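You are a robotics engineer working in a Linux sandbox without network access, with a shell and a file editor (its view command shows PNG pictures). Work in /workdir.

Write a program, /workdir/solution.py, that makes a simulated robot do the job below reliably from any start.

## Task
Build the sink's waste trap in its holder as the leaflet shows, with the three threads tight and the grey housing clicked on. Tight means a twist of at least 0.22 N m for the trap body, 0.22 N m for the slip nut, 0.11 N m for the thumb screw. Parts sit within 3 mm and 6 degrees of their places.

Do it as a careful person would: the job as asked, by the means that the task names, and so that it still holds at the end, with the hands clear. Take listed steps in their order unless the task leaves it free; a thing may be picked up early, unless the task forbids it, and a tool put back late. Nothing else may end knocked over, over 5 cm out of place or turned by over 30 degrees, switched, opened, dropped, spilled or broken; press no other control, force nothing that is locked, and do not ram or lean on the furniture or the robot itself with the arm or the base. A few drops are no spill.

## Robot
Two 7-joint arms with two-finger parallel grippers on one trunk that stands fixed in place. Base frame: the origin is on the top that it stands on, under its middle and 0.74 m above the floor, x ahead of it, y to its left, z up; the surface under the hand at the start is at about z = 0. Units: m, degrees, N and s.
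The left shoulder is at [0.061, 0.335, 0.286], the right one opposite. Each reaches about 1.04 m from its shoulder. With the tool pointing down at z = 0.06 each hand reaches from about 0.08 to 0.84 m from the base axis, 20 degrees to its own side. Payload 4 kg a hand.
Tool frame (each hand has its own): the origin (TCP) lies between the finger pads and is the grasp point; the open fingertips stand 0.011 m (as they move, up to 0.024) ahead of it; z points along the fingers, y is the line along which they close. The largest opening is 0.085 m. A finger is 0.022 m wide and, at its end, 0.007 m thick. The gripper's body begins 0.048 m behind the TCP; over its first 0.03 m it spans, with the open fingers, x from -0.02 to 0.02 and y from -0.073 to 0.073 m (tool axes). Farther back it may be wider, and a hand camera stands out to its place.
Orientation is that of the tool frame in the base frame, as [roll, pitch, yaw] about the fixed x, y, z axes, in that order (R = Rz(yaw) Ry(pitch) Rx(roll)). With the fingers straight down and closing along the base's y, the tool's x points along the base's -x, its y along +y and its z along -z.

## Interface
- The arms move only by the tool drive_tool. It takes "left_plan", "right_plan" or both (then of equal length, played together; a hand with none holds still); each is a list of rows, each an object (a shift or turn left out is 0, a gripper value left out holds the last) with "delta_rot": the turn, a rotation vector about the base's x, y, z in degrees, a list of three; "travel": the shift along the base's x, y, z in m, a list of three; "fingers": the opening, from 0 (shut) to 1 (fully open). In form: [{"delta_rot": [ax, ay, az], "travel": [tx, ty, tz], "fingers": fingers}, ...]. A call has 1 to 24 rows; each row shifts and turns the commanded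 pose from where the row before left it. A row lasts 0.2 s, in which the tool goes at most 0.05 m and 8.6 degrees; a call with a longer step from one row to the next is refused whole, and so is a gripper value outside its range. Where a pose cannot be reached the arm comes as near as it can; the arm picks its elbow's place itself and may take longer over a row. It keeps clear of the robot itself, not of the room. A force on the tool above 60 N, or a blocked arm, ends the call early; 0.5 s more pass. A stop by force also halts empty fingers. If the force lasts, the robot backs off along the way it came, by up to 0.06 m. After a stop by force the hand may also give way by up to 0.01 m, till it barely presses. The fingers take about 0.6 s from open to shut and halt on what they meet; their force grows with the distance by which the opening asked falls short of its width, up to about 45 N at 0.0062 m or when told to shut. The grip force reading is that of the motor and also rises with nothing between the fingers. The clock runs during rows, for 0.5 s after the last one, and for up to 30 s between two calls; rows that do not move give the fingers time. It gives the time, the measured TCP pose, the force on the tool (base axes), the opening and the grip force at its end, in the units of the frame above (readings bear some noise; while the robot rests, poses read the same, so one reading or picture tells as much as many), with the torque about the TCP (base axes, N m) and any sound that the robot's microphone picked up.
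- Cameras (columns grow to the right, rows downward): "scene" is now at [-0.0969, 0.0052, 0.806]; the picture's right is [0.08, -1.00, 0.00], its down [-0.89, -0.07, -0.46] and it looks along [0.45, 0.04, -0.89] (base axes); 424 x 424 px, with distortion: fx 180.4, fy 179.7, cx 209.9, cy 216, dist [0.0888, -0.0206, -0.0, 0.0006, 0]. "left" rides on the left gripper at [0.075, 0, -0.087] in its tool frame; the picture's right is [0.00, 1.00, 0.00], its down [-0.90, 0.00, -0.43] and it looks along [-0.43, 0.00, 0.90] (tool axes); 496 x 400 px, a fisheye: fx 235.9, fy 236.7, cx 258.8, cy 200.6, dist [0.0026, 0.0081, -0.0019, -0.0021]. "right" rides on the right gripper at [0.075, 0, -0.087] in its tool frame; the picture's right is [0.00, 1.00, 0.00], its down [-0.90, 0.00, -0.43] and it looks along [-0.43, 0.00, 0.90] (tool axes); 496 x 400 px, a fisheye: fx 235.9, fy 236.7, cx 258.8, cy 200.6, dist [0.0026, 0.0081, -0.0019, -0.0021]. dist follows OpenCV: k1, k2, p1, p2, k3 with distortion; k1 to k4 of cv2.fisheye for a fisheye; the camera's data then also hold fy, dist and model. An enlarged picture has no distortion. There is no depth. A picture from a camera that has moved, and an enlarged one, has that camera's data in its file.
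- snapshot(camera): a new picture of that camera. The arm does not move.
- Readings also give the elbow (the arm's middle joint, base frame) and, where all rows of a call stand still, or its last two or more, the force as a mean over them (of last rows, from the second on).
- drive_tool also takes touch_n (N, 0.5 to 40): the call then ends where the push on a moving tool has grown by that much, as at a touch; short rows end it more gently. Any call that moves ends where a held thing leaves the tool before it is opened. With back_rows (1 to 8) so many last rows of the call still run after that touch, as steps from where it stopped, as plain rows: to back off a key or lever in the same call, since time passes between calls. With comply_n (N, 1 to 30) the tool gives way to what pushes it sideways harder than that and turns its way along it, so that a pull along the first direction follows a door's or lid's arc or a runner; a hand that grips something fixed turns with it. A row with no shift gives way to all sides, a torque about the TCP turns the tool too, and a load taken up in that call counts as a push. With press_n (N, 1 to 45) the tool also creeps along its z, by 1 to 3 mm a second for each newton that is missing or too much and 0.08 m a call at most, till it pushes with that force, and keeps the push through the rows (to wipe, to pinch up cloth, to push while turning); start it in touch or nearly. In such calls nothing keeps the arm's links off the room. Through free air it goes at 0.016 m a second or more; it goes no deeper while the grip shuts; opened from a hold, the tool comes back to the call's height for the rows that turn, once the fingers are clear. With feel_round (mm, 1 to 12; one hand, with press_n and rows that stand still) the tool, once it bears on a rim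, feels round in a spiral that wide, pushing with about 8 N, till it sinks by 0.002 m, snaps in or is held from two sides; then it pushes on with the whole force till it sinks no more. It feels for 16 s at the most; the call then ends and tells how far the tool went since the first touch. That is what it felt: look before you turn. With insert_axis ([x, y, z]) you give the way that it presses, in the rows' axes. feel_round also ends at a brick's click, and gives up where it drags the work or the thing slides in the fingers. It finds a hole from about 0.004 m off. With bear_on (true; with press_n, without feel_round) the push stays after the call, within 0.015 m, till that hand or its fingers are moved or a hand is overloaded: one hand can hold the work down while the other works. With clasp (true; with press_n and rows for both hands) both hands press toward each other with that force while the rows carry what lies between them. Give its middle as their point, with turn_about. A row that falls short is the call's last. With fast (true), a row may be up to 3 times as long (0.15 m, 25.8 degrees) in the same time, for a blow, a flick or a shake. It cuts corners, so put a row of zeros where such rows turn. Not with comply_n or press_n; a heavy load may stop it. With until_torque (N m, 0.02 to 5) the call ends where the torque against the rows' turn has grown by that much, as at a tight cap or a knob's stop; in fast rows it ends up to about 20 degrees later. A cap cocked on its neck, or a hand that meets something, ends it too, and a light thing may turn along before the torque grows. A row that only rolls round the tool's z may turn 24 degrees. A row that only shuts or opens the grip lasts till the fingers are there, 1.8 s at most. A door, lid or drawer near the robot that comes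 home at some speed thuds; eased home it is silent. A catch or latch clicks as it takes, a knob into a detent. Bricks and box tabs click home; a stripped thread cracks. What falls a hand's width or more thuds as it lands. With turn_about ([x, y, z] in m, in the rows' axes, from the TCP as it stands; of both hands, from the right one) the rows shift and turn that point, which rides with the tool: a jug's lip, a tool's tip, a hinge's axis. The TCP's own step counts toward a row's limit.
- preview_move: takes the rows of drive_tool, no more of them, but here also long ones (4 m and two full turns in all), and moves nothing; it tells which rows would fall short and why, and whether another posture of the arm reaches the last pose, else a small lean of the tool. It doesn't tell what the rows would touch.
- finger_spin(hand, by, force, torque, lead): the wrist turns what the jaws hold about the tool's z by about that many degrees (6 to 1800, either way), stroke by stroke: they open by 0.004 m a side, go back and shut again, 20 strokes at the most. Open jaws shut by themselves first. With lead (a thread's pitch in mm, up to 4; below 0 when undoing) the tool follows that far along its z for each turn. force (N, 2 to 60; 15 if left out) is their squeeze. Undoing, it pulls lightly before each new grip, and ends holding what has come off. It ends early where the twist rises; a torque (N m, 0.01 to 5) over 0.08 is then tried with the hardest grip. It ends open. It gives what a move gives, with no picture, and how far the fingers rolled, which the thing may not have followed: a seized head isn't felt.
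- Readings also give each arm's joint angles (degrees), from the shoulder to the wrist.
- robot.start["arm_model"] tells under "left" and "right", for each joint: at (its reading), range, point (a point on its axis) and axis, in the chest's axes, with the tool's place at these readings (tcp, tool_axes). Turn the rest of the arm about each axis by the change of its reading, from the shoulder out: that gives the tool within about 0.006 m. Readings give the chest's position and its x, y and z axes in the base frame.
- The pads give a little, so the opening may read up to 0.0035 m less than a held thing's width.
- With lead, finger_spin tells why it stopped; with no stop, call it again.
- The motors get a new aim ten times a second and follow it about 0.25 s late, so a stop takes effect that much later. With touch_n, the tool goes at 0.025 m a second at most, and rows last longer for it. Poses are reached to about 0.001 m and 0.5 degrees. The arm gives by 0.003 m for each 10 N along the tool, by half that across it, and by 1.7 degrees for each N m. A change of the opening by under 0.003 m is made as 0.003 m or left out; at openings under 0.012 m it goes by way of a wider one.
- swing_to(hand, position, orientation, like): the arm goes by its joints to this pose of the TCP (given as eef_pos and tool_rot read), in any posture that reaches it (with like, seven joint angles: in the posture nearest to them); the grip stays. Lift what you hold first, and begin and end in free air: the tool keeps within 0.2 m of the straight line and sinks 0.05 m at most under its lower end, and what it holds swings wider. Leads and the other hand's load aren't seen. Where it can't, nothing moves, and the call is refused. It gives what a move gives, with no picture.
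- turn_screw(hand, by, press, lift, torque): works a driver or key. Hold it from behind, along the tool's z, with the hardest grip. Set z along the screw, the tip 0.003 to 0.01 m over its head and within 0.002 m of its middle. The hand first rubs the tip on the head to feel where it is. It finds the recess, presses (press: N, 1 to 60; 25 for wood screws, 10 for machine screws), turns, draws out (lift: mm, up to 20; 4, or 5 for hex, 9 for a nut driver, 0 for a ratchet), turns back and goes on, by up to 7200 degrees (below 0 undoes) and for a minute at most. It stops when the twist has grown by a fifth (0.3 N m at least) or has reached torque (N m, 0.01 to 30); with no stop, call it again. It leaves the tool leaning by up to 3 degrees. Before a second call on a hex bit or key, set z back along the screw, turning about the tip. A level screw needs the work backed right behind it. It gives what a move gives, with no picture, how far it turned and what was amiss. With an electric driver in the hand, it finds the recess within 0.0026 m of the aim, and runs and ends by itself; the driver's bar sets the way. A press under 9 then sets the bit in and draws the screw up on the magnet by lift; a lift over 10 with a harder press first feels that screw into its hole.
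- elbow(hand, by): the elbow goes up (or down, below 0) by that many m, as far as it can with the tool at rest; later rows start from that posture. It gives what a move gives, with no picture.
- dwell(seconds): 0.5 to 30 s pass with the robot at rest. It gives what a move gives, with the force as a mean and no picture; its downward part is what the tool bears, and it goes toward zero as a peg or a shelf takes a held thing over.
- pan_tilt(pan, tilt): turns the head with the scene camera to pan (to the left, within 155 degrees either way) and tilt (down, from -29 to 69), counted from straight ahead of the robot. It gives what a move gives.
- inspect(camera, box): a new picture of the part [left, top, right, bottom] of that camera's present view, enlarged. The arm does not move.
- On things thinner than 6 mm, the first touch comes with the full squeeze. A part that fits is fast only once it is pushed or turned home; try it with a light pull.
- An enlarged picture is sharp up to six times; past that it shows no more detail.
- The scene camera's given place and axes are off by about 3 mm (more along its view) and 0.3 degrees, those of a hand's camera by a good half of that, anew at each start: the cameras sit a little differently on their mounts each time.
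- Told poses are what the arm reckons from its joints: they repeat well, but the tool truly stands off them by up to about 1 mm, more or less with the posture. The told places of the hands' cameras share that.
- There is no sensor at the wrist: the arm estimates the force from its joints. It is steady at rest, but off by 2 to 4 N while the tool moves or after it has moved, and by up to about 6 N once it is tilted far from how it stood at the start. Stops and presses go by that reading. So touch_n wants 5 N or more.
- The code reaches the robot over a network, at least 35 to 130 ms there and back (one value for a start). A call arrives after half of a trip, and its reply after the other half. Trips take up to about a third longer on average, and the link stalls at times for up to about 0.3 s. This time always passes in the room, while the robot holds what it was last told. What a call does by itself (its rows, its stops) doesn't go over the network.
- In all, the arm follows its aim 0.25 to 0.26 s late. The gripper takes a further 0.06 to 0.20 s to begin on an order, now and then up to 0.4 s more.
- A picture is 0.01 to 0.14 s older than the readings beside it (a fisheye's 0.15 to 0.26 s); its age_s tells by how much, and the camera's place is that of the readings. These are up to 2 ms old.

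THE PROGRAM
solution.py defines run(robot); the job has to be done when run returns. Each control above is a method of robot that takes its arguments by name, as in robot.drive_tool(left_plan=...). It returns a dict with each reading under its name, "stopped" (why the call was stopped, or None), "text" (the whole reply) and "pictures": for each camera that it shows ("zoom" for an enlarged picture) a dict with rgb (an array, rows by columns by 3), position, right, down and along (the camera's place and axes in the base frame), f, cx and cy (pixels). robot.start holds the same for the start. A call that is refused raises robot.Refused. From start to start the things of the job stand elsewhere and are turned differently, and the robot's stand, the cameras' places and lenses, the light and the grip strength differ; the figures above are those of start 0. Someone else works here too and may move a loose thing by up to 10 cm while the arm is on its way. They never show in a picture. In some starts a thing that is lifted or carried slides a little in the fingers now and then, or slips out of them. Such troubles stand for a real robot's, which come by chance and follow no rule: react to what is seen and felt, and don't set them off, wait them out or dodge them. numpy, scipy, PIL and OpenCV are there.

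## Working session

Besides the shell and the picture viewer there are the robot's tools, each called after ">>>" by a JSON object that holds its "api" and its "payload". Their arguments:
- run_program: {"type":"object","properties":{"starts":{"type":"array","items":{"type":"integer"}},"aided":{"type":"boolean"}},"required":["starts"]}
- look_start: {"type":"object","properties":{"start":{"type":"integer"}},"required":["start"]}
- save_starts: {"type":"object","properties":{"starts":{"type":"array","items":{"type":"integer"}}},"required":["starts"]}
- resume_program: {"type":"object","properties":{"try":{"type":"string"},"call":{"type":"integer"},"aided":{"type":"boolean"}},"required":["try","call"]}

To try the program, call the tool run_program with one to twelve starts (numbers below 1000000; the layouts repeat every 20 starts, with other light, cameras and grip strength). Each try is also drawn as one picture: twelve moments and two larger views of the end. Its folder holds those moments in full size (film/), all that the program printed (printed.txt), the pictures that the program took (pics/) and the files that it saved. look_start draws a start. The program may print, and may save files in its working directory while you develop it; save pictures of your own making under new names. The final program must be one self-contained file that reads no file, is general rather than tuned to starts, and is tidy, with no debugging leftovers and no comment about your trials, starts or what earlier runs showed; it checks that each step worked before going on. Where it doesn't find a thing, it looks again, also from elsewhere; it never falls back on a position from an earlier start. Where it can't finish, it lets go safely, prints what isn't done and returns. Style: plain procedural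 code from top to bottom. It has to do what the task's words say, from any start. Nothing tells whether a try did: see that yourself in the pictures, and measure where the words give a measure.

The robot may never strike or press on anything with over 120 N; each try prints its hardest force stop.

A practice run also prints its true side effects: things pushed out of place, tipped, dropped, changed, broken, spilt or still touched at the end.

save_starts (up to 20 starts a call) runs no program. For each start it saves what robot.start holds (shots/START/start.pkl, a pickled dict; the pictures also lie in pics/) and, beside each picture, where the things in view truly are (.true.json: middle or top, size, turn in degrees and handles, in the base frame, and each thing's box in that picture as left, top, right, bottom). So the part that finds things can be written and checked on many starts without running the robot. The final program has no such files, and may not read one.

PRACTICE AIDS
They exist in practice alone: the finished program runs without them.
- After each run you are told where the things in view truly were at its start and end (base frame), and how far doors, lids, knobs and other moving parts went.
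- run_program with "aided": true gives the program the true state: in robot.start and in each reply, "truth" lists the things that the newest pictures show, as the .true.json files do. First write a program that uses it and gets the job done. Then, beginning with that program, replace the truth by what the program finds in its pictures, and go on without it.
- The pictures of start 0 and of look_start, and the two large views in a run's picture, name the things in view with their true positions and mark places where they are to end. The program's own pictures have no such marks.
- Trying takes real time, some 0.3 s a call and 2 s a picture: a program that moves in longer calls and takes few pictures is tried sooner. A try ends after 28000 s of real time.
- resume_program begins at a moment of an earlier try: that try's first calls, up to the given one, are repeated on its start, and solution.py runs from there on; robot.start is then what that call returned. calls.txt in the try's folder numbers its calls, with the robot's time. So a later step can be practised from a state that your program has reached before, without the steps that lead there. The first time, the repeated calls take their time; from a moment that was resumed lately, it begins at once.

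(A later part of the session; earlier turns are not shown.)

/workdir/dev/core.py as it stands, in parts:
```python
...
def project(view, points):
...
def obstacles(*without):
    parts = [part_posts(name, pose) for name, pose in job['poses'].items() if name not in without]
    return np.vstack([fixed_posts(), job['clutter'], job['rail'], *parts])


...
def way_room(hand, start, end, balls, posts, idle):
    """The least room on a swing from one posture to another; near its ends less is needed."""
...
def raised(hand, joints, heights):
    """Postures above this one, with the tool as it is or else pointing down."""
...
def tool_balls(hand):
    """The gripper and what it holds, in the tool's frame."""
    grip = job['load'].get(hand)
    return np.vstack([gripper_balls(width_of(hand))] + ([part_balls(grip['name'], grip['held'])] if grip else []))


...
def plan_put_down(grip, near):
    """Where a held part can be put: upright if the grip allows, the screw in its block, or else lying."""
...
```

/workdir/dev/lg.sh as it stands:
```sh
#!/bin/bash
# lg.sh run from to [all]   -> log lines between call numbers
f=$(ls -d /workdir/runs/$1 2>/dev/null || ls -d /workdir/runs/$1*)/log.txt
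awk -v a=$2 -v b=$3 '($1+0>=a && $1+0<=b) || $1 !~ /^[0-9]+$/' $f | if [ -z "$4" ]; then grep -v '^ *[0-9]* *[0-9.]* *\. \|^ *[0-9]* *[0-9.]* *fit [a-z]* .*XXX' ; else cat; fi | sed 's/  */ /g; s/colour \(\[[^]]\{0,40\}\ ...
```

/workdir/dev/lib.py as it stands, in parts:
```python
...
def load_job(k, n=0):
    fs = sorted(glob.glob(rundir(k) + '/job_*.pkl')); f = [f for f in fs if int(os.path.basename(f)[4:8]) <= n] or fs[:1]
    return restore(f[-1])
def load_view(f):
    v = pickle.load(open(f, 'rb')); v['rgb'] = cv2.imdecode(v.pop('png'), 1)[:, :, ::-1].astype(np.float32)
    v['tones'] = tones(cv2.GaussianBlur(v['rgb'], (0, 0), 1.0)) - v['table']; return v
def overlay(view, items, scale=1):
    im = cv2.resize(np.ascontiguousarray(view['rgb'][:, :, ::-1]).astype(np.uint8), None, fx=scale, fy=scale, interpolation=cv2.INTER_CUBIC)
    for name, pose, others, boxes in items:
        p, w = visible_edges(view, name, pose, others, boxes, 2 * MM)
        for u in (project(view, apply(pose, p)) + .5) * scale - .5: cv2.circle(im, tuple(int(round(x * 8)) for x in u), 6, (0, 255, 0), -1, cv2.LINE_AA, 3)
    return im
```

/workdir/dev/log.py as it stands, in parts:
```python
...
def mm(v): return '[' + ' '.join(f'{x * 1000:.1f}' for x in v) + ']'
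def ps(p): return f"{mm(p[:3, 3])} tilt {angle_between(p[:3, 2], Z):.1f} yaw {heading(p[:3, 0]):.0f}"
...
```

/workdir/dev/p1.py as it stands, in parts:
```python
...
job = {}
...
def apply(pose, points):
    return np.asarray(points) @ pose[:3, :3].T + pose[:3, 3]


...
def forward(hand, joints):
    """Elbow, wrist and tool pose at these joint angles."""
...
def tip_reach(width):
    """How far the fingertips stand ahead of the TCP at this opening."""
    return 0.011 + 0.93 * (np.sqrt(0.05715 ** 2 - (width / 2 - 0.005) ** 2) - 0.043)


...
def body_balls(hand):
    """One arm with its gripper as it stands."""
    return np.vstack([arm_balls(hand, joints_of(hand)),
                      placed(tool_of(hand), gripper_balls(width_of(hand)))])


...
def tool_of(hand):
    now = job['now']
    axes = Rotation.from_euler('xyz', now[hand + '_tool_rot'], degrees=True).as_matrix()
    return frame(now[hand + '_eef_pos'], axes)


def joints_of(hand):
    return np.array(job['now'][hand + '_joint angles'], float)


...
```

View /tmp/a.png

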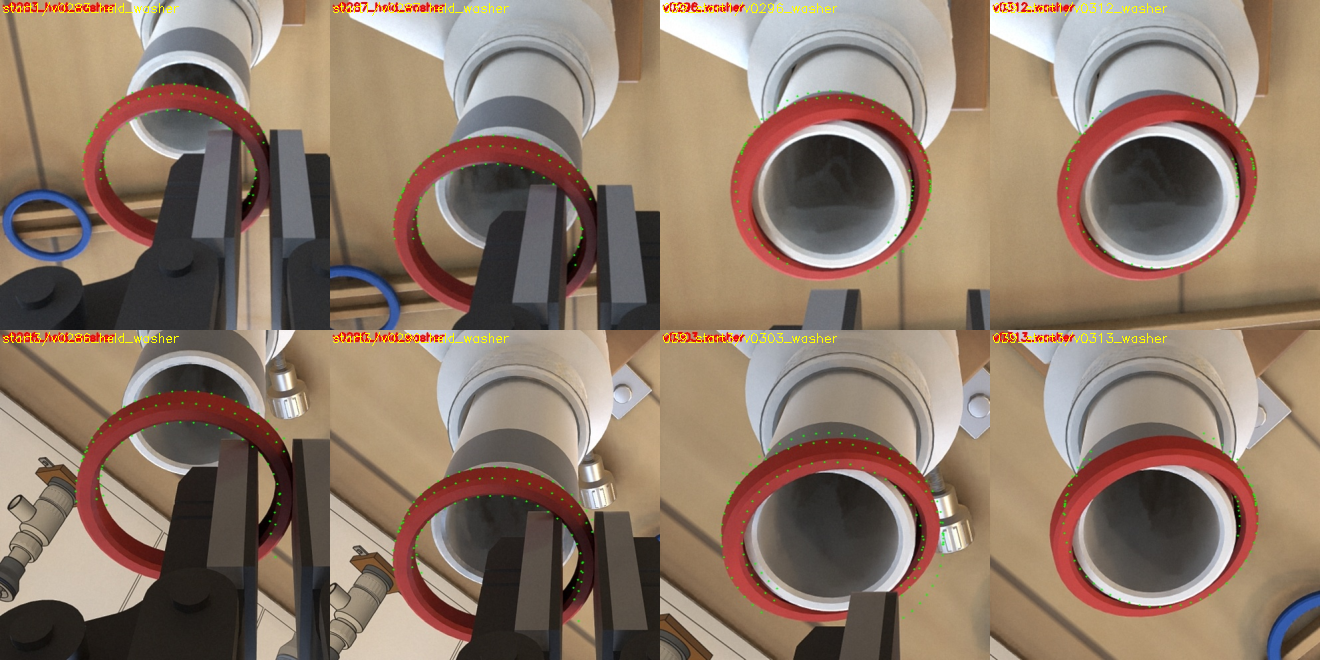

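```bash
cd /workdir/dev; W=150 ./lg.sh 039_start4 140 157 all | head -40; n=$(grep -m1 "install seal" ../runs/039_start2/log.txt | awk '{print $1}');  W=170 ./lg.sh 039_start2 $((n+4)) $((n+34)) all | grep -v "inspec\|swing"; n=$(grep -m1 "hold_housing" ../runs/039_start2/log.txt | awk '{print $1}');  W=230 ./lg.sh 039_start2 $n 999 all | grep -v "inspec\|swing\| 4r "
```

```text
 140 253.8 . drive_ l 4r -> [298.3 -99.2 142.6] F[ 1. -0.2 -0.6] w31.5 j7 102
 141 255.1 . drive_ l 4r -> [298.4 -99.3 142.3] F[-2.6 0. -0.2] w31.5 j7 102
 141 255.1 > lower tube left lean 1 w 32.0 room 25.0 
 142 260.2 . drive_ l 21r {'touch_n': 6} -> [298.9 -100.0 103.2] F[-1.6 -1.3 0.5] w31.5 j7 102 STOP stopped in row 21 (left hand): the force on the to
 142 260.2 < lower 37.1 
 142 260.2 > let_go left 
 143 261.3 . drive_ l 1r f=50.0 -> [298.9 -100.0 103.2] F[-1.7 -1.2 -0.3] w49.5 j7 102
 144 263.5 . drive_ l 8r -> [298.7 -99.7 153.1] F[ 0.2 -0.5 -1.2] w49.5 j7 101
 144 263.5 > look_in_trap left tube
 145 263.5 . inspec - {'camera': 'left', 'box': [200, 157, 312, 268]}
 145 263.5 fit tube q=0.72 [298.8 -99.8 37.4] tilt 0.0 yaw 0 | TRUE [298.0 -100.0 67.0] tilt 0 yaw 53.0 z [37.0 97.0] err [0.8 0.2 0.4]
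 145 263.5 < look_in_trap [298.8 -99.8 37.4] tilt 0.0 yaw 0 col [0.27, 0.29, 0.23, 0.28, 0.27, 0.26, 0.22
 145 263.5 > install body
 145 263.5 > regrip body
 145 263.5 > pick_up body right lean 65 w 40.3 room 16.5
 146 265.6 . drive_ r 1r f=58.3 -> [157.5 -693.6 309.3] F[-0.5 -0.2 -0.4] w58.5 j7 1
 147 269.3 . swing_ l -> [497.8 385.9 237.7] F[ 0.4 -0.8 0.4] w49.5 j7 52
 148 272.9 . swing_ l -> [157.6 694.1 308.8] F[-0.3 -0.5 -0.7] w49.5 j7 1
 149 276.3 . swing_ r -> [459.5 -468.0 272.1] F[-2.5 -1.8 -0.7] w58.0 j7 12
 150 279.6 . swing_ r -> [425.6 -48.5 219.4] F[-1.2 -2.9 1.2] w58.0 j7 23
 151 281.2 . swing_ r -> [425.9 -48.8 114.3] F[-1.4 -0.8 1. ] w58.5 j7 20
 152 282.4 . drive_ r 3r -> [426.4 -48.9 114.5] F[-1.9 -0.9 0.9] w58.5 j7 20
 152 282.4 > look_at right body
 153 282.4 . inspec - {'camera': 'right', 'box': [176, 133, 308, 264]}
 153 282.4 fit body q=0.70 [388.8 -139.9 28.4] tilt 90.1 yaw 158 | TRUE [390.0 -95.0 26.0] tilt 90 yaw 158.0 z [-8.0 60.0] err [14.0 -6.9 2.3]
 153 282.4 < look_at [388.8 -139.9 28.4] tilt 90.1 yaw 158 col [0.46
 154 286.2 . drive_ r 15r {'touch_n': 10} -> [419.8 -63.9 42.2] F[-3.3 -0.2 1. ] w58.0 j7 22
 155 287.5 . drive_ r 4r -> [420.1 -64.1 41.3] F[-1.6 -0.1 1.8] w58.0 j7 22
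 156 288.9 . drive_ r 4r -> [420.2 -64.3 41.3] F[-1.8 -0.2 0.9] w58.0 j7 22
 157 289.8 . drive_ r 1r f=30.3 -> [420.4 -64.2 41.3] F[-1.3 0.1 1.1] w40.0 j7 22
 103 208.7 . drive_ r 3r -> [195.7 106.6 108.3] F[1.4 0.2 0.8] w14.4 j7 90
 103 208.7 > look_at right seal
 104 208.7 fit seal q=0.86 [189.8 81.9 9.0] tilt 0.0 yaw 0 | TRUE [190.0 81.0 11.0] tilt 0 yaw -87.0 z [9.0 13.0] err [-0.2 0.9 -0.0]
 104 208.7 < look_at [189.8 81.9 9.0] tilt 0.0 yaw 0 col [0.32
 105 212.4 . drive_ r 15r {'touch_n': 10} -> [196.9 108.1 36.7] F[-0.9 -0.1 0.2] w14.4 j7 89
 106 213.8 . drive_ r 4r -> [197.3 107.8 33.4] F[-0.8 0.4 0.6] w14.4 j7 90
 107 215.1 . drive_ r 4r -> [197.3 107.6 33.4] F[-1.7 0.3 0.6] w14.4 j7 90
 108 216.5 . drive_ r 4r -> [196.7 107.6 33.5] F[-1. 0.5 -0.2] w14.4 j7 89
 109 217.8 . drive_ r 4r -> [196.7 107.6 33.6] F[-1.4 0.4 -0.1] w14.4 j7 89
 110 219.2 . drive_ r 4r -> [196.4 107.5 33.7] F[-1.3 -0.1 -0.2] w14.4 j7 89
 111 220.1 . drive_ r 1r f=0.0 -> [196.3 107.5 33.7] F[-1.3 0. -0.1] w0.0 j7 89
 111 220.1 !! pick_up: the fingers did not get hold of the seal [0.32]
 111 220.1 !! install: the fingers did not get hold of the seal [0.32]
 111 220.1 > withdraw 
 112 221.6 . drive_ r 1r f=8.0 -> [196.3 107.5 33.6] F[-1.4 0. -0.2] w8.0 j7 89
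 113 224.7 . drive_ r 13r {'touch_n': 15} -> [196.3 108.1 94.0] F[-0.9 0.4 -1.3] w8.0 j7 90
 113 224.7 > install seal
 113 224.7 > survey 
 117 234.7 . pan_ti - {'pan': 0, 'tilt': 63}
 118 234.7 . snapsh - {'camera': 'scene'}
 126 234.7 found seal [189.1 90.0 9.0] tilt 0.0 yaw 0
 126 234.7 missing []
 129 246.4 . drive_ l 3r -> [263.9 90.3 152.7] F[ 0.3 -0.3 0. ] w74.3 j7 128
 129 246.4 > look_at left seal
 130 246.4 fit seal q=0.87 [191.0 90.4 9.0] tilt 0.0 yaw 0 | TRUE [190.0 90.0 11.0] tilt 0 yaw -96.0 z [9.0 13.0] err [1.0 0.4 -0.0]
 130 246.4 < look_at [191.0 90.4 9.0] tilt 0.0 yaw 0 col [0.43
 130 246.4 > pick_up seal right lean 0 w 3.7 room 25.0
 672 1339.1 fit screw q=0.83 [349.5 -48.8 205.0] tilt 0.0 yaw 0 | TRUE [349.0 -50.0 226.0] tilt 0 yaw -34.0 z [205.0 246.0] err [0.5 1.2 -0.5]
 672 1339.1 < look_in_trap [349.5 -48.8 205.0] tilt 0.0 yaw 0 col [0.5, 0.49, 0.45, 0.44, 0.41, 0.52, 0.47,
 672 1339.1 > tighten screw
 672 1339.1 > hold_housing 
 673 1340.5 . drive_ l 1r f=68.0 -> [157.3 693.8 309.1] F[ 0. -1.7 -0.4] w68.0 j7 1
 678 1354.5 . drive_ l 3r -> [365.0 44.9 182.1] F[-0.3 0.5 -1.3] w68.0 j7 0
 680 1358.6 . drive_ l 17r {'touch_n': 10} -> [351.3 -36.4 179.9] F[-0.5 0.9 -2.5] w68.0 j7 2
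 684 1363.8 . drive_ l 1r f=30.0 -> [352.2 -35.9 180.7] F[-1. 0.6 -0.3] w40.0 j7 2
 684 1363.8 > grip_in_trap screw 
 685 1364.7 . drive_ r 1r f=38.2 -> [157.8 -694.4 309.2] F[ 0.7 0.4 -0.3] w38.4 j7 2
 688 1372.4 . drive_ r 3r -> [349.2 -49.1 329.7] F[ 0. -0.3 -0.1] w38.4 j7 0
 688 1372.4 > look_in_trap right screw
 689 1372.4 fit screw q=0.82 [349.9 -49.0 205.0] tilt 0.0 yaw 0 | TRUE [350.0 -50.0 226.0] tilt 0 yaw -34.0 z [205.0 247.0] err [-0.1 1.0 -0.5]
 689 1372.4 < look_in_trap [349.9 -49.0 205.0] tilt 0.0 yaw 0 col [0.66, 0.69, 0.69, 0.72, 0.76, 0.73, 0.74
 690 1376.4 . drive_ r 15r {'touch_n': 10} -> [349.7 -48.6 256.2] F[0. 0.7 0. ] w38.4 j7 0
 696 1440.8 . finger r {'by': 720, 'force': 20, 'torque': 0.2, 'lead': 1} -> [349.5 -49.3 253.3] F[-0.2 0. -0.2] w29.3 j7 -3 M[0.02, -0.28, 0.26] ['fingers rolled: 720.0', 'strokes: 6']
 699 1501.3 . finger r {'by': 720, 'force': 20, 'torque': 0.2, 'lead': 1} -> [349.8 -49.7 250.6] F[ 0.3 1. -0.5] w29.3 j7 -6 M[-0.07, -0.16, 0.35] ['fingers rolled: 720.0', 'strokes: 6']
 701 1560.4 . finger r {'by': 720, 'force': 20, 'torque': 0.2, 'lead': 1} -> [349.3 -49.8 248.6] F[0.9 0. 0.7] w29.3 j7 -7 M[0.15, 0.02, 0.34] ['fingers rolled: 720.0', 'strokes: 6']
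 707 1581.9 . finger r {'by': 720, 'force': 20, 'torque': 0.2, 'lead': 1} -> [349.6 -49.5 250.4] F[ 0.7 0.4 -0.2] w29.3 j7 10 STOP the twist at the wrist rose to the torque asked for M[-0.02, -0.08, 0.29] ['fingers rolled: 38.0', 
 713 1599.7 . finger r {'by': 90, 'force': 20, 'torque': 0.2, 'lead': 1} -> [350.1 -48.8 250.3] F[ 0.9 -1.1 -0.3] w29.3 j7 9 STOP the twist at the wrist rose to the torque asked for M[0.15, -0.12, 0.25] ['fingers rolled: 1.0', 'st
 714 1600.7 . drive_ r 1r f=38.2 -> [350.1 -48.8 250.3] F[ 0.6 -0.9 -0.4] w38.4 j7 9
 715 1602.8 . drive_ r 8r -> [349.6 -49.4 310.3] F[ 0.9 0.5 -1.1] w38.4 j7 10
 715 1602.8 > look_in_trap right screw
 716 1602.8 fit screw q=0.80 [349.4 -49.2 199.4] tilt 0.0 yaw 0 | TRUE [350.0 -50.0 220.0] tilt 0 yaw -86.0 z [199.0 240.0] err [-0.6 0.8 -0.1]
 716 1602.8 < look_in_trap [349.4 -49.2 199.4] tilt 0.0 yaw 0 col [0.76, 0.76, 0.76, 0.82, 0.82, 0.86, 0.87
 718 1609.1 > release_housing 
 719 1610.2 . drive_ l 1r f=68.0 -> [352.1 -36.0 180.6] F[-0.6 -0.8 -2.1] w68.5 j7 2
 720 1612.0 . drive_ l 6r -> [364.0 31.3 181.5] F[ 0.1 -0.5 -1.1] w68.5 j7 1
 720 1612.0 > leave_off 
 722 1617.6 end; real 955 cpu 57
```

```bash
cd /workdir/dev; W=150 ./lg.sh 039_start4 158 161 all | head -14; cat > u3.py <<'EOF'
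from lib import *
load_job('039_start4', 161); hand = 'right'; grip = job['load'][hand]
room, target, joints = plan_put_down(grip, tool_of(hand)[:3, 3] * [1, 1, 0])
print(room, ps(target), joints, joints_of(hand), ps(tool_of(hand)), ps(forward(hand, joints)[2]))
balls, posts, idle = tool_balls(hand), obstacles(), body_balls('left')[::2]
start = joints_of(hand)
heights = (0.14, 0.22, 0.32, 0.42)
F, La = [start, *raised(hand, start, heights)], [joints, *raised(hand, joints, heights)]
for a in F: print('F', a.round(0), mm(forward(hand, a)[2][:3, 3]), round(way_room(hand, start, a, balls, posts, idle), 3))
for a in La: print('L', a.round(0), mm(forward(hand, a)[2][:3, 3]), round(way_room(hand, a, joints, balls, posts, idle), 3))
print(np.array([[way_room(hand, a, b, balls, posts, idle) for b in La] for a in F]))
EOF
OMP_NUM_THREADS=1 python3 u3.py
```

```text
 158 290.5 . drive_ r 1r -> [420.1 -64.2 47.8] F[-1. -0.1 -1.5] w40.0 j7 22
 159 292.5 . drive_ r 7r -> [426.1 -53.8 99.8] F[-1.9 -0.2 -0.8] w40.0 j7 23
 159 292.5 > put_down right
 159 292.5 !! put_down: there is no clear way for the arm 
 159 292.5 !! regrip: there is no clear way for the arm 
 159 292.5 !! install: there is no clear way for the arm 
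 159 292.5 > withdraw 
 160 293.7 . drive_ r 1r -> [426.1 -53.9 99.8] F[-1.9 -0.4 -0.7] w40.0 j7 23
 161 295.9 . drive_ r 8r -> [432.9 -43.1 158.1] F[-1.7 -0.2 -1.5] w40.0 j7 24
 161 295.9 > install body
 161 295.9 > put_down right
 161 295.9 !! put_down: there is no clear way for the arm 
 161 295.9 !! install: there is no clear way for the arm 
 161 295.9 > withdraw 
0.022931919457424028 [310.0 -270.0 0.0] tilt 0.0 yaw -150 [-20.5059  53.3903  -0.     101.7445 153.5548 -87.3457 -11.7146] [40.8 47.8 -3.  67.   9.3 90.  23.9] [432.9 -43.1 158.1] tilt 154.4 yaw 70 [318.7 -279.7 122.0] tilt 114.7 yaw 131
F [41. 48. -3. 67.  9. 90. 24.] [434.7 -44.3 157.6] 0.025
F [42. 46.  0. 65.  8. 94. 26.] [434.7 -44.3 187.6] 0.025
F [42. 44.  0. 62.  8. 98. 26.] [434.7 -44.3 220.0] 0.025
F [37. 22.  0. 76. -0. 82. 32.] [434.7 -44.3 320.0] 0.025
F [ 37.  23.  -0.  57.  -0. 100.  32.] [434.7 -44.3 420.0] 0.025
L [-21.  53.  -0. 102. 154. -87. -12.] [318.7 -279.7 122.0] 0.025
L [-21.  50.  -0. 102. 154. -90. -13.] [318.7 -279.7 152.0] 0.025
L [-21.  42.  -0. 101. 153. -98. -17.] [318.7 -279.7 220.0] 0.025
L [ -21.   32.   -0.   96.  151. -112.  -24.] [318.7 -279.7 320.0] 0.025
[[-0.0084 -0.008  -0.0076 -0.008 ]
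 [-0.0017 -0.0169 -0.0007 -0.0128]
 [-0.0038 -0.0011 -0.0205 -0.0154]
 [-0.0132 -0.0104 -0.0057 -0.0025]
 [-0.0001 -0.0056 -0.0029 -0.0115]]
```

```bash
cd /workdir/runs; for s in 1 2 3; do echo start $s; grep "held body\|fit body\|finger. [lr].*lead': 2\|lower body\|calibrate \[" 039_start$s/log.txt | sed 's/  */ /g' | sed 's/| TRUE.*yaw \([-0-9.]*\) .*/TRUE yaw \1/; s/{.*} -> //; s/F\[.*j7/j7/; s/STOP the tw.*for/STOP/; s/mounts.*//' | grep -v "fit body.*tilt [89]\|held body.*tilt [89]" | head -17 | cut -c1-140 | grep -v "fit body.*tilt 0.[1-9]"; done
```

```text
start 1
 36 89.8 < calibrate [346.9 150.3 0.0] tilt 0.0 yaw 60 
 57 134.6 < calibrate [347.7 149.7 0.0] tilt 0.0 yaw 60 
 168 317.5 fit body q=0.55 [427.2 10.1 39.7] tilt 1.6 yaw 87 TRUE yaw 87.0
 168 317.5 held body q=0.55 [427.2 10.1 39.7] tilt 1.6 yaw 87 moved [-2.9 -0.1 -0.6] TRUE yaw 87.0
 177 331.4 fit body q=0.52 [429.7 9.5 0.0] tilt 0.0 yaw 90 TRUE yaw 87.0
 182 339.3 fit body q=0.68 [431.2 9.5 0.0] tilt 0.0 yaw 88 TRUE yaw 87.0
 191 363.4 fit body q=0.64 [346.5 151.2 122.4] tilt 1.2 yaw -14 TRUE yaw -14.0
 191 363.4 held body q=0.64 [346.5 151.2 122.4] tilt 1.2 yaw -14 moved [-1.0 1.4 -0.2] TRUE yaw -14.0
 195 367.7 held body q=0.64 [348.2 150.8 86.0] tilt 0.8 yaw -14 moved [-0.2 0.4 -0.2] TRUE yaw -14.0
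 200 375.2 > lower body left lean 2 w 40.3 room 25.0 
 204 380.6 fit body q=0.62 [346.6 151.2 67.4] tilt 0.0 yaw -13 TRUE yaw -14.0
 208 391.5 fit body q=0.65 [347.6 150.3 67.1] tilt 0.0 yaw -13 TRUE yaw -14.0
 228 521.2 fit body q=0.61 [346.2 150.7 61.5] tilt 0.0 yaw -28 TRUE yaw -27.0
start 2
 36 81.0 < calibrate [348.5 -49.5 0.0] tilt 0.0 yaw -0 
 57 126.8 < calibrate [348.0 -48.8 0.0] tilt 0.0 yaw 0 
 276 469.5 held body q=0.77 [229.1 -169.5 39.4] tilt 0.6 yaw -150 moved [-0.8 0.5 -0.5] TRUE yaw -151.0
 283 480.6 fit body q=0.72 [230.5 -169.8 -0.0] tilt 0.0 yaw -150 TRUE yaw -150.0
 294 506.0 fit body q=0.68 [230.6 -170.3 -0.0] tilt 0.0 yaw -151 TRUE yaw -150.0
 305 523.6 held body q=0.70 [348.9 -49.8 121.7] tilt 0.8 yaw -69 moved [0.8 -0.7 -0.5] TRUE yaw -69.0
 309 528.0 held body q=0.74 [349.5 -49.9 85.7] tilt 0.1 yaw -69 moved [0.1 -0.2 -0.1] TRUE yaw -69.0
 314 535.5 > lower body left lean 1 w 40.3 room 25.0 
 316 554.3 > lower body left lean 1 w 40.3 room 25.0 
 320 558.8 fit body q=0.69 [348.9 -49.8 67.3] tilt 0.0 yaw -69 TRUE yaw -69.0
 324 564.3 fit body q=0.67 [349.3 -49.9 67.5] tilt 0.0 yaw -70 TRUE yaw -69.0
 343 701.0 fit body q=0.68 [348.5 -50.5 61.1] tilt 0.0 yaw -93 TRUE yaw -93.0
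start 3
 34 79.9 < calibrate [348.0 -48.9 0.0] tilt 0.0 yaw 0 
 55 125.7 < calibrate [347.3 -50.1 0.0] tilt 0.0 yaw 0 
 172 310.2 fit body q=0.82 [269.0 -188.0 40.7] tilt 1.0 yaw 58 TRUE yaw 58.0
 172 310.2 held body q=0.82 [269.0 -188.0 40.7] tilt 1.0 yaw 58 moved [-0.5 1.9 0.9] TRUE yaw 58.0
 181 324.1 fit body q=0.77 [269.6 -189.6 0.0] tilt 0.0 yaw 58 TRUE yaw 58.0
 186 339.8 fit body q=0.71 [269.2 -189.5 0.0] tilt 0.0 yaw 59 TRUE yaw 58.0
 199 368.1 held body q=0.76 [347.9 -49.2 122.2] tilt 0.5 yaw -71 moved [-0.0 0.4 -0.5] TRUE yaw -71.0
 203 372.5 held body q=0.78 [347.5 -49.6 86.0] tilt 0.6 yaw -71 moved [0.4 0.5 -0.2] TRUE yaw -71.0
 208 380.1 > lower body left lean 1 w 40.3 room 25.0 
 212 385.4 fit body q=0.72 [348.1 -48.7 67.3] tilt 0.0 yaw -71 TRUE yaw -71.0
 216 396.2 fit body q=0.71 [348.3 -49.6 67.4] tilt 0.0 yaw -71 TRUE yaw -71.0
 233 531.8 fit body q=0.71 [347.7 -49.5 61.0] tilt 0.0 yaw -89 TRUE yaw -89.0
```

```bash
cd /workdir/dev; cat > u4.py <<'EOF'
from lib import *
ims = []
for f in ['039_start3/v0290_held_washer', '039_start2/v0305_held_body', '038_start0/v0542_held_strainer']:
    v = load_view(f'/workdir/runs/{f}.pkl'); tool, half = v['tool'], v['width'] / 2; tip = tip_reach(2 * half)
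    boxes = [((0, s * (half + 0.007), tip - 0.02), (0.0115, 0.0075, 0.0205)) for s in (-1, 1)]
    boxes += [((0, s * (half + 0.014), tip - 0.058), (0.014, 0.016, 0.02)) for s in (-1, 1)]
    boxes += [((0, 0, -0.07), (0.022, 0.05, 0.022))]
    im = overlay(v, [], 1)
    for m, sz in boxes:
        c = np.array([(a, b, d) for a in (-1, 1) for b in (-1, 1) for d in (-1, 1)]) * sz + m
        cv2.polylines(im, [cv2.convexHull(project(v, apply(tool, c)).astype(np.int32))], True, (0, 255, 255), 1)
    ims.append(cv2.resize(im, (440, 440)))
cv2.imwrite('/tmp/a.png', np.hstack(ims))
EOF
OMP_NUM_THREADS=1 python3 u4.py
```

```text
(no output)
```

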